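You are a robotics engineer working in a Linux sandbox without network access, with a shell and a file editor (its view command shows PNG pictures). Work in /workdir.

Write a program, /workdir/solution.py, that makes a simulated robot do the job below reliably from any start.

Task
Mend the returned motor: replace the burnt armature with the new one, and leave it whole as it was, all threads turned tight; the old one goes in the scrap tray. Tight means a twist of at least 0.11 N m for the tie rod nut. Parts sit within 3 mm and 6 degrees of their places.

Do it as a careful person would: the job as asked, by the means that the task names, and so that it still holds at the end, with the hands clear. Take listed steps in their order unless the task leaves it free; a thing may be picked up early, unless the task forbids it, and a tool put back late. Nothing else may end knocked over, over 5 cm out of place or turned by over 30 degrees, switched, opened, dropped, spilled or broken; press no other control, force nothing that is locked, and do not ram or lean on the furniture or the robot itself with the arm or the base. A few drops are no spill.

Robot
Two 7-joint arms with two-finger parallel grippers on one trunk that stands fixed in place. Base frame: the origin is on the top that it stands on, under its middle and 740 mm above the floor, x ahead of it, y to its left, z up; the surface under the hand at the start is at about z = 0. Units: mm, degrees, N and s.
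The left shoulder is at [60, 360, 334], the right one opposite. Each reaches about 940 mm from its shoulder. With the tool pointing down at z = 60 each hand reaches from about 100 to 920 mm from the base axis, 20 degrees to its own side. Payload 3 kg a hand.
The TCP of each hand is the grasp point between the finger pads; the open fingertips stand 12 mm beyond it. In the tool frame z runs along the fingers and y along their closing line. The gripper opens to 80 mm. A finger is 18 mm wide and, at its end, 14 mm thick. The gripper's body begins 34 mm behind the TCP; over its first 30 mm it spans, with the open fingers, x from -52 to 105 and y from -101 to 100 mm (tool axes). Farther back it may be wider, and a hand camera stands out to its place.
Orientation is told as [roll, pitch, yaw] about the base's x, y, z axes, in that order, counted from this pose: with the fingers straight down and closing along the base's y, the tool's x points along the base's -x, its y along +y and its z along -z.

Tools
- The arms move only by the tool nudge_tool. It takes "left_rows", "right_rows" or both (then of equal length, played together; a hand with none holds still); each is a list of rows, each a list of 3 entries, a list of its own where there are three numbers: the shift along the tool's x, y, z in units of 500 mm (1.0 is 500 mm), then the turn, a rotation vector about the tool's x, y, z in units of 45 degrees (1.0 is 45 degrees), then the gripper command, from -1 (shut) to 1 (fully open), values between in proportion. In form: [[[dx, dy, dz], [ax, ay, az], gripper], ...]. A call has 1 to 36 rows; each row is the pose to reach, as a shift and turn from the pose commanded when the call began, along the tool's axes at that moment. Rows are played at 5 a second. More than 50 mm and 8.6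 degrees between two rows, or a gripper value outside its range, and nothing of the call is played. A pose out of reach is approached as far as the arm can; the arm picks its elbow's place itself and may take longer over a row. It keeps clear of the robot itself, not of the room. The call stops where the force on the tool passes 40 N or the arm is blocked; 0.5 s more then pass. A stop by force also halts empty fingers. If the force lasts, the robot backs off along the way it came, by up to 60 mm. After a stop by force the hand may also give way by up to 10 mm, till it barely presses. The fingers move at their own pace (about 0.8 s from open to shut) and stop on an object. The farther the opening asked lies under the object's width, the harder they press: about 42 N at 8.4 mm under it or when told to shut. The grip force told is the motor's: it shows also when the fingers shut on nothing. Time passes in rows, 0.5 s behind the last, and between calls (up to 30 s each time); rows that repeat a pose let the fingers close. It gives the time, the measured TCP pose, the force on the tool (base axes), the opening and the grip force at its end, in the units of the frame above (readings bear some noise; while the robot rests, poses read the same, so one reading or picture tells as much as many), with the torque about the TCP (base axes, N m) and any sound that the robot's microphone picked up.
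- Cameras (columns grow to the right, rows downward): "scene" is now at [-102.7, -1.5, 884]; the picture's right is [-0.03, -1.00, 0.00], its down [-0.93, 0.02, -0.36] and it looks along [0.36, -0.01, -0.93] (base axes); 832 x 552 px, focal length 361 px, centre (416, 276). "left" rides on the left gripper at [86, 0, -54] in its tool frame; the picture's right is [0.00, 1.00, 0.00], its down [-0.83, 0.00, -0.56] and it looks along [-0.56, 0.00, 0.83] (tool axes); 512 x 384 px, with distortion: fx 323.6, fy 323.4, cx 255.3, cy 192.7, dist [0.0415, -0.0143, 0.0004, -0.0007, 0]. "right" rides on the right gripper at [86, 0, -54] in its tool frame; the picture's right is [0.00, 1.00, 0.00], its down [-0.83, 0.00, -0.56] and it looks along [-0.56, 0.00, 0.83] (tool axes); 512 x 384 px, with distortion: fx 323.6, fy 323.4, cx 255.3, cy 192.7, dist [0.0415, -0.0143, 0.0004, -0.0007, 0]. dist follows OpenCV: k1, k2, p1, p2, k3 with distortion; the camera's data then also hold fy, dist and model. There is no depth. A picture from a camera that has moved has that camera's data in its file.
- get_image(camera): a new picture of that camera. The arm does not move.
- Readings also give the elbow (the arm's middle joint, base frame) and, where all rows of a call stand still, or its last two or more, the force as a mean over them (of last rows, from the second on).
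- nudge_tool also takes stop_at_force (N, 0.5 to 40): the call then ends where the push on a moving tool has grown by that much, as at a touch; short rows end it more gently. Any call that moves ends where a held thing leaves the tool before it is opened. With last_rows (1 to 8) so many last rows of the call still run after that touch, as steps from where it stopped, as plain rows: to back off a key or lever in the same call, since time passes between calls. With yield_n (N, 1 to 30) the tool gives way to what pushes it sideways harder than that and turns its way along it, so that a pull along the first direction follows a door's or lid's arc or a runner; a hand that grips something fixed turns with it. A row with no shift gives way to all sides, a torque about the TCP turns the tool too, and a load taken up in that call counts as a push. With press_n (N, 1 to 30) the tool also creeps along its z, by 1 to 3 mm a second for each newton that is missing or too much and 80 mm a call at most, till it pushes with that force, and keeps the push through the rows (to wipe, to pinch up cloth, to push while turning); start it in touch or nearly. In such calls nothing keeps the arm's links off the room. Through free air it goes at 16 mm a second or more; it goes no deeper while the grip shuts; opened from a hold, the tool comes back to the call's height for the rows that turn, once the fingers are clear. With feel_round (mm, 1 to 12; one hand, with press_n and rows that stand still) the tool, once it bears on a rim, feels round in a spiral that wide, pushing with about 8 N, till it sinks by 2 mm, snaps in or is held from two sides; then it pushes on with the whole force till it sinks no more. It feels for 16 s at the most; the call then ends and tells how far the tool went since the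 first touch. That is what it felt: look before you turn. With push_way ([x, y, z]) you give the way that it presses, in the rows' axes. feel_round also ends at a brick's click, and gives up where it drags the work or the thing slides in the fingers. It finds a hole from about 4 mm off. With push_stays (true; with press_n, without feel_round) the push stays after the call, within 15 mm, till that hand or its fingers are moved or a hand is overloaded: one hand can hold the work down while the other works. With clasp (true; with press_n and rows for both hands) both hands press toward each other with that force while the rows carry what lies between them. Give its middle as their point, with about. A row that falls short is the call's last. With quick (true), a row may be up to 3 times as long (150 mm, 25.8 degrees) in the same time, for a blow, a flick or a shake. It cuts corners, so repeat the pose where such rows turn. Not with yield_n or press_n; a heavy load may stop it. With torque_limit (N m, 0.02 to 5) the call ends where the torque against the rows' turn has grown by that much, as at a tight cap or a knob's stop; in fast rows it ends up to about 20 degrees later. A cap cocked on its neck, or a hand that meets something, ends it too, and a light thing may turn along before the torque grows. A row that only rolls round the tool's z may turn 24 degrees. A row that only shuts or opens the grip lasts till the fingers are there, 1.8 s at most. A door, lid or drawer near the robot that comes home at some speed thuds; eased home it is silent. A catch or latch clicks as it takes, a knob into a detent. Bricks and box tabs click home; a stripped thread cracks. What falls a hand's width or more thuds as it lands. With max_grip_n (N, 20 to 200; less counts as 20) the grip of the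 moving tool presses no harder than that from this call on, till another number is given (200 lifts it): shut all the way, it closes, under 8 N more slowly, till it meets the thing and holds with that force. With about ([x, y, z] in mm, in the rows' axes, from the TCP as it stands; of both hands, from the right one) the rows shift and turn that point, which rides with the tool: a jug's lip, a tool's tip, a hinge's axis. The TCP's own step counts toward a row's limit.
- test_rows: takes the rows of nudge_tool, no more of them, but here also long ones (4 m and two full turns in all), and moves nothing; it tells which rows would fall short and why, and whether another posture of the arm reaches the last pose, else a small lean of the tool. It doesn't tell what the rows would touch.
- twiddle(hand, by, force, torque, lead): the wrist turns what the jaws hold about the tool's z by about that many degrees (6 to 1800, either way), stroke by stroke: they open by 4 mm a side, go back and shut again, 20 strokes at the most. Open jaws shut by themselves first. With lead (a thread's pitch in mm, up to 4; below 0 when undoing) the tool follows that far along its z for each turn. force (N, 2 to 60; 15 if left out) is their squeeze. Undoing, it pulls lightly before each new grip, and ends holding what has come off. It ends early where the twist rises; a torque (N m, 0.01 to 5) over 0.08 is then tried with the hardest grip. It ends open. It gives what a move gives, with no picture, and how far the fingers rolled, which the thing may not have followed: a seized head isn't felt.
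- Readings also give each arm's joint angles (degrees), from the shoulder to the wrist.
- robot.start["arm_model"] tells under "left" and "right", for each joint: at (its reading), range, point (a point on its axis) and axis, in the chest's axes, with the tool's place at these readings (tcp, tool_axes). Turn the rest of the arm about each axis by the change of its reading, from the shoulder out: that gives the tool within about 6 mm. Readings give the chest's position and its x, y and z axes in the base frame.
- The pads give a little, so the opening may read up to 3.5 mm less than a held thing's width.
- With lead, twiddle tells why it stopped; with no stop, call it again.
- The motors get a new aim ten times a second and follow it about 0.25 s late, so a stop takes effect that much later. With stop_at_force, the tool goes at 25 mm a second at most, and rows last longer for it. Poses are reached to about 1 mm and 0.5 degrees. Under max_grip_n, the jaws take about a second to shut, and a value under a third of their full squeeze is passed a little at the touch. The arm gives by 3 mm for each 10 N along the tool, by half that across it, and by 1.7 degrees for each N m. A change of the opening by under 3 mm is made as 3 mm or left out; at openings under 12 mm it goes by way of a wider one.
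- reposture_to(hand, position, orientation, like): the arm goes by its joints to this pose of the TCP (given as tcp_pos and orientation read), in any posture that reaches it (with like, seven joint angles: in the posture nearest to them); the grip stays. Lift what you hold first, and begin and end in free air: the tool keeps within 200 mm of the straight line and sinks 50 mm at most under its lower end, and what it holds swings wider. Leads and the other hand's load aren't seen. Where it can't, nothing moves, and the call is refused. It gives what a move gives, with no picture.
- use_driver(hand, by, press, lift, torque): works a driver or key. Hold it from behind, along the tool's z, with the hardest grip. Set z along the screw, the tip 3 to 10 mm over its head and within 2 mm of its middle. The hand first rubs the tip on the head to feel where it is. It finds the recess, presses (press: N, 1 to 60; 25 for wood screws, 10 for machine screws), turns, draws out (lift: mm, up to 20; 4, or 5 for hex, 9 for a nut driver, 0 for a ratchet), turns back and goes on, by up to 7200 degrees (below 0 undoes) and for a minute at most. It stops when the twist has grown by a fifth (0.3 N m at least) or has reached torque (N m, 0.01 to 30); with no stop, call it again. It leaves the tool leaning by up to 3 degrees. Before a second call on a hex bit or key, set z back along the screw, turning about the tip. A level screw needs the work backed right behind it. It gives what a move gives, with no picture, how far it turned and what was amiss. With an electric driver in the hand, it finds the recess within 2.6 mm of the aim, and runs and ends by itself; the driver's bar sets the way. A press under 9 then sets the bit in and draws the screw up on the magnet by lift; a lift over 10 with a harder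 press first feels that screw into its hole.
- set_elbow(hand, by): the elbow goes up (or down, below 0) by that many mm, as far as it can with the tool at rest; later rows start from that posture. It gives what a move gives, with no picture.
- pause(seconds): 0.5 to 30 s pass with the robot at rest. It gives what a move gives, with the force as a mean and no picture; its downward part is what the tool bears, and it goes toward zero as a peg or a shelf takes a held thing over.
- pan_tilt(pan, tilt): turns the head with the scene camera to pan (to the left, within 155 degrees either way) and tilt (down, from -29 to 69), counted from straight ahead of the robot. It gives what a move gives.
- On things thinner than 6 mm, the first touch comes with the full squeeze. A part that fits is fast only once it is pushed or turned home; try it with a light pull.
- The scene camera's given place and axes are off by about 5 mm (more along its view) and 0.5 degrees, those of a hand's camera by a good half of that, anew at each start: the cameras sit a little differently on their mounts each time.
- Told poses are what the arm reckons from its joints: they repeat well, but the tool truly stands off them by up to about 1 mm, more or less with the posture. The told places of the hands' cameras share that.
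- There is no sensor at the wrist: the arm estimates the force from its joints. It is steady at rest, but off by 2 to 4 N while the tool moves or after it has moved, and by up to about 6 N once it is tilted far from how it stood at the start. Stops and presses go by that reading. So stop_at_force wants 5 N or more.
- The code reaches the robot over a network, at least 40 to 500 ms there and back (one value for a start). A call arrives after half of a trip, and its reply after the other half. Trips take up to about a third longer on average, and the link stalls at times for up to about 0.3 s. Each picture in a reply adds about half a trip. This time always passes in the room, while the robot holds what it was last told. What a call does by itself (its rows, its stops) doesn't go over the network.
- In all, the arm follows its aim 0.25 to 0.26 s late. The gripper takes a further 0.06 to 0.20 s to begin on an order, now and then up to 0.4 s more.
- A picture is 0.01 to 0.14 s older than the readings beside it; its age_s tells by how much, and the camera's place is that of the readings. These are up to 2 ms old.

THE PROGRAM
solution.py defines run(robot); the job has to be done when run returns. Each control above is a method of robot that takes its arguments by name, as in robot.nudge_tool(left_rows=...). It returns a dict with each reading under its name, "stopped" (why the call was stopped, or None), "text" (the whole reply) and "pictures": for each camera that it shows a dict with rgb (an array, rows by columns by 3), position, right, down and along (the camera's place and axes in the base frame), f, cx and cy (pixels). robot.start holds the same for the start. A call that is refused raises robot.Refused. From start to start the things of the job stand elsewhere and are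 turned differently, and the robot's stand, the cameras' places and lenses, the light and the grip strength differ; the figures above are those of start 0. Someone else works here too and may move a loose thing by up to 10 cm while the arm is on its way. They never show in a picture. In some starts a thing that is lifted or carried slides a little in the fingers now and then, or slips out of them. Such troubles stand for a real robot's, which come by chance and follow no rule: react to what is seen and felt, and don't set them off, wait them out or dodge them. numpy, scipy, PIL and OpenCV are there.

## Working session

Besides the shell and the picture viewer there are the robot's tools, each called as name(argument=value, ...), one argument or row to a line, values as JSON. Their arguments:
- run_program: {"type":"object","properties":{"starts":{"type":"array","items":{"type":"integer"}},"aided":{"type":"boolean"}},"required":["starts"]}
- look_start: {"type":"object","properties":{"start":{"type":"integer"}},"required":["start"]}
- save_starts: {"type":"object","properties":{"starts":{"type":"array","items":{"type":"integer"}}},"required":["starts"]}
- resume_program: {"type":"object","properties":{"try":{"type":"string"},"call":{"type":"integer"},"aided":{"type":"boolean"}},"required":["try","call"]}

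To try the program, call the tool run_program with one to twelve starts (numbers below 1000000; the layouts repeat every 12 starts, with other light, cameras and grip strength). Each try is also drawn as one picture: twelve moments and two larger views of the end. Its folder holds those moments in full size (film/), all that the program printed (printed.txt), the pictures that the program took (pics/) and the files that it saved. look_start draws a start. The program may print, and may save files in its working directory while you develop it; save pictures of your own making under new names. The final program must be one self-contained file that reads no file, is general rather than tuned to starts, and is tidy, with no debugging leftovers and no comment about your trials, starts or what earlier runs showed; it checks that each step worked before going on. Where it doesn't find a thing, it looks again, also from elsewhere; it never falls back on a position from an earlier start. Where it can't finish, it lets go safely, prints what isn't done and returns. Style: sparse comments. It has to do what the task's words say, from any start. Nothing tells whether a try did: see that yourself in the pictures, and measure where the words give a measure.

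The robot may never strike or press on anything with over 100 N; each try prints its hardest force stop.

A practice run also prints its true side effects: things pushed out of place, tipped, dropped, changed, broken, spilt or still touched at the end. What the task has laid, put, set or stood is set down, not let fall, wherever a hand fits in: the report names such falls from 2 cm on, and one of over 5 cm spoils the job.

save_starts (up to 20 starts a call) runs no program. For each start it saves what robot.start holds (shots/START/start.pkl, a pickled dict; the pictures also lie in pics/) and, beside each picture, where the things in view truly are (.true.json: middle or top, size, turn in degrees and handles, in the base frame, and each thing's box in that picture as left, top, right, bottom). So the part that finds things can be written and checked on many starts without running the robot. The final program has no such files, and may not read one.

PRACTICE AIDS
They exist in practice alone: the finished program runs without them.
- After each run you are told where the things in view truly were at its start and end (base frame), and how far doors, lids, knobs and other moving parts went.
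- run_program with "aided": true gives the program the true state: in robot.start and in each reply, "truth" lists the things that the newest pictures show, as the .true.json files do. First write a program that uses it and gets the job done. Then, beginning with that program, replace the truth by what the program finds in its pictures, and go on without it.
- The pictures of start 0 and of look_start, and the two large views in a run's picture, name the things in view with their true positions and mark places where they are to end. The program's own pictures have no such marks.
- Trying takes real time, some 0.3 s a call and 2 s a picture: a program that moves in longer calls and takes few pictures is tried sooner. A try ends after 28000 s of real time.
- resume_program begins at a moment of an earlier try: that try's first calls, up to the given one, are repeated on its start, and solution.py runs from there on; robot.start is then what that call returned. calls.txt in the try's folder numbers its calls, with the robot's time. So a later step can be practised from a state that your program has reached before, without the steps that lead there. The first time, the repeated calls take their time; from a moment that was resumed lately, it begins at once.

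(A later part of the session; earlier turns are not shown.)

```bash
cd /workdir && wc -l src/* && ls dev
```

```text
  258 src/1_shapes.py
  266 src/2_arm.py
  203 src/3_bench.py
  681 src/4_job.py
 1408 total
b.sh
base.py
brief.sh
build.py
crop.py
kin.py
layouts.json
off.py
replay.py
sheet.py
show.sh
src_v1
src_v2
tail.py
things.json
vis.py
x_nut.py
x_pull.py
```

```bash
cd /workdir && cat src/1_shapes.py
```

```text
"""Replaces the armature of the returned motor.

The left hand strips and rebuilds the motor. The right hand holds the old armature while its
bearing is pulled, lays it in the tray, and holds the new one upright for the left hand to take.
Units are mm, degrees and N, in the base frame.
"""
from collections import namedtuple
from functools import partial
from itertools import chain

import cv2
import numpy as np
from scipy.spatial.transform import Rotation

UP = np.array([0.0, 0.0, 1.0])
DOWN_AXES = np.diag([-1.0, 1.0, -1.0])


def turn(yaw):
    return Rotation.from_euler('z', yaw, degrees=True).as_matrix()


def frame(yaw, pitch=0.0, roll=0.0):
    """Tool axes: fingers down, then pitched about their closing line, rolled and turned."""
    return Rotation.from_euler('ZXY', [yaw, roll, pitch], degrees=True).as_matrix() @ DOWN_AXES


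def along(yaw):
    return turn(yaw)[:, 0]


def direction(vector):
    return np.degrees(np.arctan2(vector[1], vector[0]))


def wrap(angle, period=360.0):
    return (angle + period / 2) % period - period / 2


def level(point, z):
    return np.array([point[0], point[1], z], float)


def apart(a, b):
    return np.hypot(a[0] - b[0], a[1] - b[1])


def ramp(value, zero, one):
    return np.clip((value - zero) / (one - zero), 0, 1)


# Shapes: convex pieces under the colour they show, with the long side along x and the foot at z = 0.

def post(radius, low, high, x=0.0):
    a = np.linspace(0, 2 * np.pi, 48, endpoint=False)
    return np.vstack([np.c_[x + radius * np.cos(a), radius * np.sin(a), 0 * a + z] for z in (low, high)])


def flange(radius, low, high):
    return np.vstack([post(radius, low, high), post(6, low, high, -ROD), post(6, low, high, ROD)])


def roller(radius, start, end):
    return post(radius, start, end)[:, ::-1] + CORE_RADIUS * UP


def block(length, width, high):
    return np.array([[x * length / 2, y * width / 2, z] for x in (-1, 1) for y in (-1, 1) for z in (0, high)])


ROD = 31.0
CORE_RADIUS = 15.0

# Marks are small round features, such as holes, that give the place more exactly than an outline.
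# least is the score that the thing must reach in a close view.
Shape = namedtuple('Shape', 'period layers marks least', defaults=[(), 0.3])
Fit = namedtuple('Fit', 'score place yaw')


def coloured(period, colour, pieces, marks=()):
    return Shape(period, [('solid', pieces), (colour, pieces)], marks, 0.48)


def holes(radius, z, *offsets):
    return [('dark', post(radius, z, z, x)) for x in offsets]


NUT = coloured(0, 'red', [post(7.2, 3.5, 14)], holes(1.9, 14, 0))
UPTURNED_NUT = coloured(0, 'red', [post(7.2, 1.5, 12), post(5, 12, 14)], holes(1.9, 14, 0))
SPACER = coloured(0, 'brass', [post(6, 1, 8)], holes(2.6, 8, 0))
BEARING = coloured(0, 'grey', [post(9.5, 0, 7)], holes(2.5, 7, 0))
RING = coloured(180, 'warm', [flange(22, 0, 12)], holes(2.8, 12, -ROD, ROD))
SHIELD = coloured(180, 'teal', [flange(22.5, 23, 27), post(22, 0, 27)], holes(2.8, 27, -ROD, ROD))
ARMATURE = Shape(360, [
    ('solid', [roller(2.5, -45, 55.7), roller(12, -17, 17.5), roller(15, -12.5, 12.5), roller(6.3, 17, 35.5)]),
    ('warm', [roller(6.3, 19.5, 35.5)])])
BURNT = Shape(360, [('black', [roller(12, -17, 17.5), roller(15, -12.5, 12.5), roller(6.3, 17, 35.5)])])
MOTOR = Shape(180, [('red', [post(7, 115, 129, -ROD), post(7, 115, 129, ROD)]),
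                    ('teal', [flange(22.5, 111, 115), post(22, 88, 115)])], holes(1.9, 129, -ROD, ROD))
RODS = Shape(180, [('solid', [post(2, 110, 122, x) for x in (-ROD, ROD)])],
             [('solid', post(2, 110, 122, x)) for x in (-ROD, ROD)])
ROD_TIP = Shape(0, [('steel', [post(2, 116, 122)])], [('steel', post(2, 116, 122))])
STAND = coloured(180, 'grey', [block(104, 40, 35), block(148, 22, 4)])
TRAY = coloured(180, 'red', [block(170, 120, 30)])
BIN = Shape(180, [('solid', [block(160, 140, 70)])])
LEAFLET = Shape(360, [('solid', [np.array([[x, y, z] for y in (-210, 210) for x, z in ((0, 0), (42, 60), (90, 0))])])])

SEEN = 0.3
CLEAR_ROWS = 272  # lower down in a hand camera's picture are the fingers


class View:
    """A picture, split into colours by their hue relative to the green mat."""

    def __init__(self, picture, shift=0.0, rows=None):
        self.picture = picture
        self.origin = np.array(picture['position'], float) + shift
        self.axes = np.array([picture[key] for key in ('right', 'down', 'along')], float)
        light = np.log(cv2.GaussianBlur(np.asarray(picture['rgb'], np.float32), (0, 0), 0.7) + 4)
        hue = light[..., ::2] - light[..., 1:2]
        mat = np.array([-0.62, -0.31], np.float32)
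        for spread in ((0.3, 0.2), (0.2, 0.08)):
            alike = (np.abs(hue - mat) < spread).all(-1)
            if alike.sum() > 2000:
                mat = np.median(hue[alike], axis=0)
        r, b = np.moveaxis(hue - mat, -1, 0)
        seen = np.zeros_like(r)
        seen[1:rows or -1, 1:-1] = 1
        solid = ramp(np.maximum(abs(r) / 0.3, abs(b) / 0.13), 0.8, 1.6)
        bright = np.exp(light.max(-1))
        dark = 1 - bright / np.median(bright)
        colours = dict(solid=solid, dark=dark, black=ramp(dark, 0.35, 0.65),
                       red=ramp(r, 0.8, 1.7) * ramp(b, -0.3, -0.1),
                       teal=ramp(b, 0.08, 0.24) * ramp(r, 0.42, 0.25),
                       warm=ramp(r, 0.45, 0.85) * ramp(b, 0.02, -0.1),
                       brass=ramp(r, 0.2, 0.5) * ramp(b, -0.25, -0.6),
                       steel=ramp(r, 0.2, 0.5) * ramp(r, 1.0, 0.8) * ramp(b, -0.1, 0.1),
                       grey=solid * ramp(r, 1.0, 0.8) * ramp(b, -0.15, 0.0))
        self.colours = {name: seen * share for name, share in colours.items()}

    def project(self, points):
        x, y, depth = np.moveaxis((points - self.origin) @ self.axes.T, -1, 0)
        x, y = x / np.maximum(depth, 1), y / np.maximum(depth, 1)
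        k1, k2, p1, p2, _ = self.picture.get('dist', [0] * 5)
        r2 = np.minimum(x * x + y * y, 2)
        scale = 1 + k1 * r2 + k2 * r2 * r2
        u = x * scale + 2 * p1 * x * y + p2 * (r2 + 2 * x * x)
        v = y * scale + 2 * p2 * x * y + p1 * (r2 + 2 * y * y)
        f = self.picture['f']
        return (np.float32(f * u + self.picture['cx']), np.float32(self.picture.get('fy', f) * v + self.picture['cy']))

    def sample(self, colour, points):
        return cv2.remap(self.colours[colour], *self.project(points), cv2.INTER_LINEAR)

    def cast(self, points, z):
        """Where the points appear to lie on the level z."""
        rays = points - self.origin
        return self.origin + rays * (z - self.origin[2]) / rays[:, 2:]

    def match(self, shape, place, yaws, reach, cell, blur, possible=None):
        """Slides the shape's outlines over a plan of the picture; a perfect fit scores 1."""
        corners = np.vstack([piece for _, pieces in shape.layers for piece in pieces])
        z = place[2] + corners[:, 2].mean()
        outlines = [[[(self.cast(piece @ turn(yaw).T + place, z) - place)[:, :2] / cell for piece in pieces]
                     for _, pieces in shape.layers] for yaw in yaws]
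        half = int(max(abs(piece).max() for o in outlines for pieces in o for piece in pieces) + 4 * blur / cell) + 2
        slide = int(reach / cell) + 1
        steps = np.arange(-half - slide, half + slide + 1) * cell
        plane = np.stack([*np.meshgrid(steps + place[0], steps + place[1]), np.full((len(steps),) * 2, z)], -1)
        plans = [self.sample(colour, plane) for colour, _ in shape.layers]
        scores = np.ones((len(yaws), 2 * slide + 1, 2 * slide + 1), np.float32)
        for score, outline in zip(scores, outlines):
            for plan, pieces in zip(plans, outline):
                mask = np.zeros((2 * half + 1,) * 2, np.uint8)
                for piece in pieces:
                    cv2.fillConvexPoly(mask, cv2.convexHull(np.int32(np.round((piece + half) * 16))), 1, shift=4)
                mask = np.float32(mask)
                kernel = -cv2.Laplacian(cv2.GaussianBlur(mask, (0, 0), blur / cell), -1)
                fit = cv2.matchTemplate(plan, kernel / (kernel * mask).sum(), cv2.TM_CCORR)
                score *= np.maximum(fit, 1e-3) ** (1 / len(plans))
        if possible:
            scores *= possible(plane[half:-half, half:-half])
        k, v, u = np.unravel_index(scores.argmax(), scores.shape)
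        shift = np.array([summit(scores[k, v]) - slide, summit(scores[k, :, u]) - slide, 0]) * cell
        yaw = np.interp(summit(scores.max((1, 2))), np.arange(len(yaws)), yaws)
        return Fit(float(scores[k, v, u]), place + shift, yaw)

    def pixel(self, place):
        return np.linalg.norm(place - self.origin) / self.picture['f']

    def search(self, shape, place, reach, possible=None):
        """Looks for the shape, turned any way, within reach of a place."""
        cell = max(1.0, self.pixel(place))
        fit = self.match(shape, place, np.arange(0, shape.period or 1, 8.0), reach, cell, 2 * cell, possible)
        return self.refine(shape, fit.place, fit.yaw, 6 * cell)

    def refine(self, shape, place, yaw, reach=6.0):
        pixel = self.pixel(place + shape.layers[0][1][0][:, 2].max() * UP)
        yaws = yaw + (np.arange(-8, 9, 2.0) if shape.period else np.zeros(1))
        return self.match(shape, np.array(place, float), yaws, reach, pixel, 3 * pixel)

    def pinpoint(self, shape, fit):
        """Corrects the fit of an outline by the shape's marks."""
        spots = []
        for colour, piece in shape.marks:
            spot = turn(fit.yaw) @ piece.mean(0)
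            pixel = self.pixel(fit.place + spot)
            mark = Shape(0, [(colour, [piece - level(piece.mean(0), 0)])])
            start = fit.place + level(spot, 0)
            found = self.match(mark, start, [0.0], 3.0, pixel / 3, 1.5 * pixel)
            if found.score < 0.12:
                return fit
            spots.append(found.place)
        if not spots:
            return fit
        line = spots[-1] - spots[0]
        return Fit(fit.score, np.mean(spots, 0), fit.yaw + (line.any() and wrap(direction(line) - fit.yaw, 180)))

    def discord(self, shape, guess):
        """How far the shape's mark lies from where its outline puts it."""
        outline = self.refine(shape, guess.place, guess.yaw)
        marked = self.pinpoint(shape, outline)
        return np.inf if marked is outline else apart(marked.place, outline.place)

    def locate(self, shape, guess, reach):
        fit = self.refine(shape, guess.place, guess.yaw, reach)
        if shape.period and fit.score < 0.6:
            turned = self.search(shape, guess.place, reach)
            if turned.score > fit.score:
                fit = turned._replace(yaw=guess.yaw + wrap(turned.yaw - guess.yaw, shape.period))
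        return self.pinpoint(shape, self.refine(shape, fit.place, fit.yaw))


def mean_fit(fits, shape):
    first, second = fits[0], fits[-1]
    yaw = first.yaw + wrap(second.yaw - first.yaw, shape.period or 360) / 2
    return Fit(min(first.score, second.score), (first.place + second.place) / 2, yaw)


def height_of(shape):
    return max(piece[:, 2].max() for _, pieces in shape.layers for piece in pieces)


def triangulate(views, fits, shape):
    """Moves two fits along their lines of sight to the height at which they agree best."""
    rays = [fit.place + height_of(shape) / 2 * UP - view.origin for view, fit in zip(views, fits)]
    rays = [ray / ray[2] for ray in rays]
    spread = rays[1] - rays[0]
    lift = (fits[0].place - fits[1].place) @ spread / (spread @ spread)
    return [fit._replace(place=fit.place + lift * ray) for fit, ray in zip(fits, rays)]


def summit(values):
    i = int(np.argmax(values))
    if not 0 < i < len(values) - 1:
        return i
    before, top, after = values[i - 1:i + 2]
    return i + 0.5 * (after - before) / max(2 * top - before - after, 1e-9)
```

```bash
cd /workdir && cat src/2_arm.py
```

```text
class Mishap(Exception):
    """A step went wrong; another go at it may succeed."""


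class Refusal(Mishap):
    """The robot would not play a call."""


class Shortfall(Mishap):
    """A hand did not get to its aim."""


class Cramped(Mishap):
    """A hand has no room for a grasp."""


class Unseen(Mishap):
    """A thing was not found."""


# A hand camera's place on its tool, and the way through the middle of the clear part of its picture.
CAMERA, SIGHT = np.array([86.0, 0.0, -54.0]), np.array([-0.42, 0.0, 0.91])


def hand_points(opening):
    """Points on the fingers, body and camera of a hand, in the tool frame."""
    fingers = [[x, side * (opening / 2 + share * width), z]
               for z, width in ((12, 14), (0, 14), (-12, 24), (-24, 38)) for x in (-9, 9)
               for side in (-1, 1) for share in (0, 0.5, 1)]
    body = [[x, y, z] for x in np.linspace(-50, 50, 6) for y in np.linspace(-101, 101, 11) for z in (-35, -100)
            if z == -35 or abs(x) == 50 or abs(y) == 101]
    camera = [[x, y, z] for x in (78, 105) for y in (-25, 0, 25) for z in (-40, -80)]
    return np.vstack([fingers, body, camera, post(60, -240, -160)[::6]])


class Arm:
    """Moves one hand to poses in the base frame, keeping track of the pose last commanded."""

    def __init__(self, rig, name, side):
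        self.rig, self.name, self.side = rig, name, side
        self.base = np.array([60.0, 360.0 * side, 0.0])
        self.rest, self.gate = np.array([10.0, 920.0 * side, 400.0]), np.array([400.0, 460.0 * side, 380.0])
        self.hub = np.array([270.0, -60.0, 330.0]) if side > 0 else self.gate
        self.grip = 1.0
        self.load, self.grasp, self.foot, self.skew, self.hang, self.held_gap = None, None, None, 0.0, 0.0, 0.0
        self.camera_shift = np.zeros(3)
        self.resync()

    def reading(self, key):
        return np.array(self.rig.readings[f'{self.name}_{key}'], float)

    @property
    def place(self):
        return self.reading('tcp_pos')

    @property
    def axes(self):
        return Rotation.from_euler('xyz', self.reading('orientation'), degrees=True).as_matrix() @ DOWN_AXES

    @property
    def yaw(self):
        return direction(np.cross(self.axes[:, 1], UP))

    @property
    def gap(self):
        return float(self.reading('finger_gap'))

    @property
    def wrist(self):
        """The last joint's angle off the middle of its range."""
        return self.side * (self.reading('joint angles')[6] + 45)

    def twist(self, place, yaw):
        """About what the wrist reads at this place and yaw, for a hand that points down."""
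        out = np.asarray(place) - self.base
        return wrap(yaw - np.degrees(np.arctan2(out[..., 1], out[..., 0])) + 45 * self.side)

    def ease(self, places, yaw, axes):
        """How far a pose keeps from the limits of the arm's comfortable range."""
        wrist = places - 210 * axes[:, 2] - self.base
        reach = np.hypot(wrist[..., 0], wrist[..., 1])
        stretch = np.hypot(reach, wrist[..., 2] - 334)
        return np.minimum.reduce([reach - 290, 785 - stretch, 135 - abs(self.twist(places, yaw))])

    def can_follow(self, poses):
        reply = self.rig.call('test_rows', **self.rows(poses[::-(len(poses) // 36 + 1)][::-1]))
        return f'{self.name} hand would fall short' not in reply

    def resync(self, mm=0.4, degrees=0.2):
        self.aim, self.aim_axes = self.place, self.axes
        self.doubt = np.diag([mm ** 2] * 3 + [np.radians(degrees) ** 2] * 3)

    def track(self, place, axes, free):
        """Filters the commanded pose, which is never told, from the readings after free moves."""
        carry = np.eye(6)
        carry[:3, 3:] = np.cross(place - self.aim, np.eye(3))
        self.doubt = carry @ self.doubt @ carry.T + np.diag([1e-3] * 3 + [1e-8] * 3)
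        far = np.linalg.norm(place - self.aim) > 8 or np.trace(axes.T @ self.aim_axes) < 2.99
        self.aim, self.aim_axes = place, axes
        if free and far:
            miss = np.r_[self.place - place, Rotation.from_matrix(self.axes @ axes.T).as_rotvec()]
            if np.linalg.norm(miss[:3]) > 5 or np.linalg.norm(miss[3:]) > 0.04:
                self.resync()
                raise Shortfall(f'the {self.name} hand fell short of its aim')
            gain = self.doubt @ np.linalg.inv(self.doubt + np.diag([0.3] * 3 + [np.radians(0.3) ** 2] * 3))
            change = gain @ miss
            self.doubt -= gain @ self.doubt
            self.aim, self.aim_axes = place + change[:3], Rotation.from_rotvec(change[3:]).as_matrix() @ axes

    def path(self, place, axes, step, start=None, arc=False, turning=(0, 1)):
        """Poses along a line, or an arc round the arm's base; the hand turns the way that its wrist allows."""
        origin, origin_axes = start or (self.aim, self.aim_axes)
        first, last = (Rotation.from_matrix(a @ DOWN_AXES).as_euler('ZXY', degrees=True) for a in (origin_axes, axes))
        change = wrap(last - first)
        swing = wrap(direction(place - self.base) - direction(origin - self.base))
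        if abs(change[0]) > 10:
            twist = self.wrist + wrap(self.twist(origin, first[0]) - self.wrist)
            change[0] = self.twist(place, last[0]) - twist + swing
        swing *= arc
        way = turn(-swing) @ (place - self.base) + self.base - origin
        length = np.hypot(np.linalg.norm(way), np.radians(swing) * max(apart(p, self.base) for p in (origin, place)))
        count = int(max(length / step, abs(change).sum() / 8 / np.ptp(turning))) + 1
        limit = [max(430, origin[0], place[0]), np.inf, np.inf]
        return [(np.minimum(self.base + turn(share * swing) @ (origin + share * way - self.base), limit),
                 frame(*(first + ramp(share, *turning) * change)[[0, 2, 1]]))
                for share in np.arange(1, count + 1) / count]

    def rows(self, poses):
        back, rows, spin = self.aim_axes.T, [], np.zeros(3)
        for place, axes in poses:
            last, spin = spin, Rotation.from_matrix(back @ axes).as_rotvec(degrees=True)
            if np.linalg.norm(spin - last) > 180:
                spin *= 1 - 360 / np.linalg.norm(spin)
            rows.append([(back @ (place - self.aim) / 500).tolist(), (spin / 45).tolist(), self.grip])
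        return {f'{self.name}_rows': rows}

    def heed(self, stopped, asked_for=False):
        if stopped and (not asked_for or 'left the tool' in stopped):
            raise Mishap(f'the {self.name} hand was stopped: {stopped}')
        return stopped

    def play(self, poses, free=True, **options):
        """Tells whether a touch that was asked for ended the move."""
        for i in range(0, len(poses), 36):
            batch = poses[i:i + 36]
            reply = self.rig.call('nudge_tool', **self.rows(batch), **options)
            if self.heed(reply['stopped'], bool(options)):
                return True
            if 'out of reach' in reply['text']:
                self.resync()
            self.track(*batch[-1], free)
        return False

    def move(self, place, axes=None, step=35.0, free=True):
        self.play(self.path(np.array(place, float), self.aim_axes if axes is None else axes, step), free)

    def rise(self, z, step=20.0):
        if z > self.aim[2]:
            self.move(level(self.aim, z), step=step)

    def roll(self, angle, pitch=0.0, step=22.0, **options):
        """Turns the hand clockwise about its own axis, advancing as on a thread of this pitch."""
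        angles = np.linspace(0, angle, int(abs(angle) / step) + 2)[1:]
        return self.play([(self.aim + self.aim_axes[:, 2] * pitch * a / 360, self.aim_axes @ turn(a)) for a in angles],
                         False, **options)

    def swing(self, angle):
        """Turns the arm as a whole about its base."""
        self.play([(self.base + turn(a) @ (self.aim - self.base), turn(a) @ self.aim_axes)
                   for a in np.linspace(0, angle, 25)[1:]])

    def wandered(self):
        """The arm picks its elbow's place itself, and drifts into twisted postures."""
        return abs(self.reading('joint angles')[[2, 4]]).max() > 40

    def reposture(self, place, yaw=None):
        """Goes by the joints to a pose in free air, ending with the elbow above the line to the hand."""
        yaw = -self.twist(place, 0) if yaw is None else yaw
        like = [-self.side * direction(place - self.base), 0, 0, 120, 0, 60, self.side * self.twist(place, yaw) - 45]
        shares = [1.0]
        for _ in range(8):
            angles, share = self.reading('joint angles'), shares.pop()
            try:
                reply = self.rig.call('reposture_to', hand=self.name, position=place.tolist(),
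                                      orientation=[0, 0, float(wrap(yaw))], like=(angles + share * (like - angles)).tolist())
            except Refusal:
                shares += [share, share / 2]
                continue
            self.resync()
            self.heed(reply['stopped'])
            if not shares:
                return
        if apart(self.aim, place) > 10:
            raise Mishap(f'the {self.name} arm finds no way to its station')

    def feel(self, place, force=7.0, step=2.0):
        """Creeps toward a place and tells whether something stopped the hand."""
        return self.play(self.path(np.array(place, float), self.aim_axes, step), False, stop_at_force=force)

    def settle(self, place, axes, point):
        """Brings a point of the tool to a place, coming down anew until the joints' stiction is made up for."""
        aim = place - axes @ point
        for _ in range(5):
            self.play(self.path(aim + 6 * UP, axes, 10) + self.path(aim, axes, 2, (aim + 6 * UP, axes)), False)
            miss = level(place - self.place - self.axes @ point, 0)
            if np.linalg.norm(miss) < 0.25:
                break
            aim = aim + 0.8 * miss

    def jaws(self, opening):
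        self.grip = float(np.clip(opening / 40 - 1, -1, 1))
        for _ in range(2):
            if not self.rig.call('nudge_tool', **self.rows([(self.aim, self.aim_axes)]))['stopped']:
                return
        raise Mishap(f'the {self.name} fingers met something')

    def close_on(self, width, under=3.5, over=2.5):
        self.jaws(0)
        if not width - under < self.gap < width + over:
            raise Mishap(f'the {self.name} hand closed to {self.gap:.0f} mm on a thing of {width:.0f} mm')

    def hold(self, name, fit, grasp=None):
        """Notes where the foot of the gripped thing lies in the tool frame; the jaws have centred it."""
        self.load, self.grasp, self.skew, self.held_gap = name, grasp, self.yaw - fit.yaw, self.gap
        self.foot = self.axes.T @ (fit.place - self.place) * [1, 0, 1]
        self.hang = self.place[2] - fit.place[2]

    def release(self, opening):
        self.load, self.hang = None, 0.0
        self.jaws(opening)

    def twiddle(self, **arguments):
        reply = self.rig.call('twiddle', hand=self.name, **arguments)
        self.grip = -1.0 if self.reading('finger_force') > 5 else min(self.gap / 40 - 1, 1.0)
        return reply['stopped'] or '', abs(reply.get('fingers rolled', 0))

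    def look(self):
        picture = self.rig.call('get_image', camera=self.name)['pictures'][self.name]
        return View(picture, self.axes @ self.camera_shift, CLEAR_ROWS)


class Rig:
    def __init__(self, robot):
        self.robot, self.readings = robot, dict(robot.start)
        self.left, self.right = Arm(self, 'left', 1), Arm(self, 'right', -1)
        self.missing = {}  # what has gone astray, and where it was last

    def call(self, control, **arguments):
        before = [self.left.place, self.right.place]
        try:
            reply = getattr(self.robot, control)(**arguments)
        except self.robot.Refused as refusal:
            raise Refusal(f'{control} was refused: {refusal}') from None
        self.readings.update(reply)
        if reply.get('stopped') or control == 'twiddle':
            self.left.resync()
            self.right.resync()
        for arm, place in zip((self.left, self.right), before):
            if arm.load and arm.gap < 0.6 * arm.held_gap:
                name, arm.load, arm.hang = arm.load, None, 0.0
                self.missing[name] = level(arm.place if reply.get('stopped') else place, 0)
                arm.resync()
                raise Mishap(f'the {name} slipped out of the {arm.name} hand')
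        return reply
```

```bash
cd /workdir && cat src/3_bench.py
```

```text
def box_distance(*beyond):
    """Signed distance to a box, from how far a point lies beyond each pair of its faces."""
    return np.sqrt(sum(np.maximum(b, 0) ** 2 for b in beyond)) + np.minimum(np.maximum.reduce(beyond), 0)


class Grasp(namedtuple('Grasp', 'site width opening yaw pitch roll cost', defaults=[0.0] * 4)):
    """A way to hold a thing; the TCP's site and the hand's yaw are counted in the thing's own frame."""

    def pose(self, place, yaw):
        return place + turn(yaw) @ self.site, frame(yaw + self.yaw, self.pitch, self.roll)


def armature_grasps():
    """Ways to pick a lying armature out of a tight place; the skew ones straighten it as the jaws shut."""
    grasps = []
    sites = ((0, 30, 20, 0.6, 0), (31, 12.5, 20, 0.7, 4), (-36, 5, 30, 0.95, 8), (47, 5, 30, 0.75, 11))
    for site, width, most_skew, widening, cost in sites:
        for skew in range(-most_skew, most_skew + 1, 10):
            opening = width + 14 + widening * abs(skew)
            for yaw in (skew, skew + 180):
                for pitch, roll in ((0, 0), (0, -12), (0, 12), (-15, 0), (15, 0)):
                    height = 17.5 + abs(roll) / 75 * (opening / 2 + 14) + abs(pitch) / 10
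                    grasps.append(Grasp(np.array([site, 0, height]), width, opening, yaw, pitch, roll,
                                        cost + abs(skew) / 8 + abs(roll) / 3 + abs(pitch) / 6))
    return grasps


def round_grasps(part):
    """Ways to take a part that stands on the bench, with the fingers straight down or leaning away from things."""
    sides = [(yaw, part.width, 0) for yaw in range(0, 180, 30)]
    if part.shape.period:
        sides = [(skew, part.width, abs(skew) / 5) for skew in range(-28, 29, 14)] + [(90, 2 * ROD + 12, 9)]
    return [Grasp((part.hang + abs(pitch) / 12) * UP, width, min(width + 16, 80), yaw + half, pitch, 0, cost + abs(pitch) / 3)
            for yaw, width, cost in sides for half in (0, 180) for pitch in (0, -18, 18, 35)]


def tipping_grasp(part, yaw, pitch):
    """Taken at one pitch and put down at another, a small part is tipped over."""
    return Grasp(7 * UP - frame(yaw, pitch) @ [-4.5, 0, 8] + (pitch < 0) * 2 * UP, part.width, part.width + 16, yaw, pitch)


class Bench:
    """Where the things stand, and how much room they leave."""

    # Each thing's bulk, as boxes of length, width and height.
    BULK = {'motor': [(146, 98, 6), (98, 70, 36), (76, 46, 130)], 'stand': [(104, 40, 36), (148, 22, 7)],
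            'tray': [(172, 122, 30)], 'left bin': [(170, 160, 70)], 'right bin': [(170, 160, 70)],
            **dict.fromkeys(['armature', 'old armature'], [(112, 8, 19), (72, 14, 22), (36, 30, 30)]),
            'shield': [(74, 45, 27)], 'ring': [(74, 44, 12)], 'bearing': [(19, 19, 7)], 'spacer': [(12, 12, 8)],
            'first nut': [(15, 15, 14)], 'second nut': [(15, 15, 14)]}
    UNKNOWN = [(40, 40, 40)]

    def __init__(self):
        self.things = {}

    def room(self, points, without=()):
        """The least distance from the points (last axis but one) to anything on the bench."""
        x, y, z = np.moveaxis(np.float32(points), -1, 0)
        from_bases = np.hypot(x - 60, abs(y) - 360)
        gaps = np.minimum.reduce([np.hypot(x, y) - 55, from_bases - 85, 600 - x,
                                  box_distance(from_bases - 130, 240 - z, z - 430)])
        for name, fit in self.things.items():
            if name in without:
                continue
            c, s, _ = map(float, along(fit.yaw))
            dx, dy = x - float(fit.place[0]), y - float(fit.place[1])
            u, v = c * dx + s * dy, abs(c * dy - s * dx)
            if name == 'leaflet':
                gaps = np.minimum(gaps, box_distance(np.maximum(0.57 * z - 0.82 * u, z - 270), -u, v - 215) - 5)
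            else:
                for length, width, height in self.BULK.get(name, self.UNKNOWN):
                    gaps = np.minimum(gaps, box_distance(abs(u) - length / 2, v - width / 2, z - height))
        return gaps.min(-1)

    def vacant(self, places, name):
        """Whether a thing may lie at these places; an armature shows up even in the tray."""
        without = [name, 'tray'] if 'armature' in name else [name]
        return self.room(places[..., None, :] * [1, 1, 0] + 8 * UP, without) > 0

    def hand_room(self, places, axes, opening, without=()):
        return self.room(np.asarray(places)[..., None, :] + hand_points(opening) @ axes.T, without)

    def merit(self, arm, grasp, places, yaw, without=()):
        """Rates a grasp of a thing that lies at these places; below 0 it is too tight or too awkward."""
        tool, axes = grasp.pose(places, yaw)
        ease = arm.ease(tool, yaw + grasp.yaw, axes)
        room = self.hand_room(tool, axes, grasp.opening, without)
        return np.minimum(room, 20) + np.minimum(ease, 15) / 3 - 5 - grasp.cost

    def reaches(self, arm, place, axes):
        poses = self.route(arm, place + 45 * UP, axes)
        return poses is not None and arm.can_follow(poses + [(place, axes)])

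    def best_grasp(self, arm, grasps, name):
        fit = self.things[name]
        merits = np.array([self.merit(arm, grasp, fit.place, fit.yaw, [name]) for grasp in grasps])
        for _ in range(2):
            for i in np.argsort(-merits, kind='stable')[:10]:
                if merits[i] > -15 and self.reaches(arm, *grasps[i].pose(fit.place, fit.yaw)):
                    return grasps[i]
            self.straighten(arm)
        raise Cramped(f'the {arm.name} hand has no room at the {name}')

    def free_spots(self, name, uses, keep_clear=None):
        """Places and turns for a thing, the best first, at which each (arm, grasp) of uses can handle it."""
        grid = np.array([[x, y, 0] for x in range(100, 500, 12) for y in range(-330, 470, 12)], float)
        grid = grid[self.room(grid[:, None] + UP, [name]) > 12]
        length, width, height = np.max(self.BULK[name], 0)
        outline = np.array([[x * length / 2, y * width / 2, 1] for x in np.linspace(-1, 1, 7) for y in (-1, 0, 1)])
        spin = self.room(grid[:, None] + post(115, 190, 190)[:48:2]) - 5
        spin = np.minimum(spin, (np.hypot(grid[:, 0] - 60, grid[:, 1] + 360) - 230) / 3)
        near = np.hypot(*(grid - self.things['motor'].place)[:, :2].T) / 80
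        if keep_clear is not None:
            low = keep_clear[keep_clear[:, 2] < height + 10]
            spin = np.minimum(spin, np.linalg.norm((grid[:, None] - low)[..., :2], axis=-1).min(1) - length / 2 - 10)
        yaws, scores = range(0, 360, 30), []
        for yaw in yaws:
            around = self.room(grid[:, None] + outline @ turn(yaw).T, [name]) - 15
            merits = [self.merit(arm, grasp, grid, yaw, [name]) for arm, grasp in uses]
            scores.append(np.minimum.reduce(merits + [around, spin]) - near)
        return [Fit(scores[k][i], grid[i], yaws[k])
                for k, i in zip(*np.unravel_index(np.argsort(-np.array(scores), None)[:2000], np.shape(scores)))]

    def spin_height(self, place, least):
        """The lowest height at which a hand can turn all the way round over a place, if there is one."""
        for z in least + np.arange(0, 150, 15):
            if min(self.hand_room(level(place, z), frame(yaw), 60) for yaw in range(0, 360, 30)) > 15:
                return z
        return None

    def look_at(self, arm, place, distance, avoid=None):
        """A picture of a place, from as steeply above as the arm allows and if need be from another side."""
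        poses = []
        for yaw in range(0, 360, 20):
            for pitch in (25, 10, -5):
                axes = frame(yaw, pitch)
                tool = place - axes @ (CAMERA + distance * SIGHT)
                merit = min(arm.ease(tool, yaw, axes), 50) + 2 * min(self.hand_room(tool, axes, arm.gap), 30)
                if avoid is None or abs(wrap(yaw - avoid)) > 70:
                    poses.append((merit + pitch / 2 - abs(wrap(yaw - arm.yaw)) / 20, tool, axes))
        self.enter(arm)
        for _, tool, axes in sorted(poses, key=lambda pose: -pose[0])[:12:2]:
            if self.cross(arm, tool, axes):
                break
        return arm.look()

    def route(self, arm, place, axes):
        """A way up, across and down, as low as is clear for the hand and what hangs from it; None if none is."""
        points = np.vstack([hand_points(arm.gap), post(38, arm.hang, arm.hang)[:48:4] if arm.hang else np.zeros(3)])
        routes = []
        lowest = min(max(place[2], arm.aim[2]), max(min(place[2], arm.aim[2]), 150))
        for z in np.arange(lowest, max(lowest, 400) + 1, 25):
            start, end = level(arm.aim, max(z, arm.aim[2])), level(place, max(z, place[2]))
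            for turning in ((0, 1), (0.5, 1), (0, 0.5), (0.35, 0.65)):
                poses = arm.path(end, axes, 35, (start, arm.aim_axes), True, turning)
                room = self.room(np.array([p + points @ a.T for p, a in poses])).min()
                if start[2] > arm.aim[2] + 1:
                    poses = arm.path(start, arm.aim_axes, 25) + poses
                if z > place[2] + 1:
                    poses += arm.path(place, axes, 25, poses[-1])
                routes.append((min(room, 25) - z / 100, poses))
        routes.sort(key=lambda route: -route[0])
        return next((poses for merit, poses in routes[:10] if merit > -8 and arm.can_follow(poses)), None)

    def cross(self, arm, place, axes):
        poses = self.route(arm, place, axes)
        try:
            return bool(poses) and not arm.play(poses)
        except Shortfall:
            return False

    def enter(self, arm):
        """Readies an arm for work on the bench."""
        if apart(arm.aim, arm.rest) < 50:
            arm.reposture(arm.gate)
            if arm.hub is not arm.gate:
                arm.reposture(arm.hub)
        elif arm.wandered():
            self.straighten(arm)

    def straighten(self, arm):
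        if not self.cross(arm, arm.hub, frame(-arm.twist(arm.hub, 0))):
            arm.rise(330)
        arm.reposture(arm.hub)

    def try_travel(self, arm, place, axes):
        if apart(arm.aim, place) > 70:
            self.enter(arm)
        if self.cross(arm, place, axes):
            return True
        self.straighten(arm)
        return self.cross(arm, place, axes)

    def travel(self, arm, place, axes):
        if not self.try_travel(arm, place, axes):
            raise Mishap(f'the {arm.name} hand finds no way to its aim')

    def retire(self, arm):
        if apart(arm.aim, arm.rest) > 50:
            self.travel(arm, arm.gate, frame(-arm.twist(arm.gate, 0)))
            arm.reposture(arm.rest)
```

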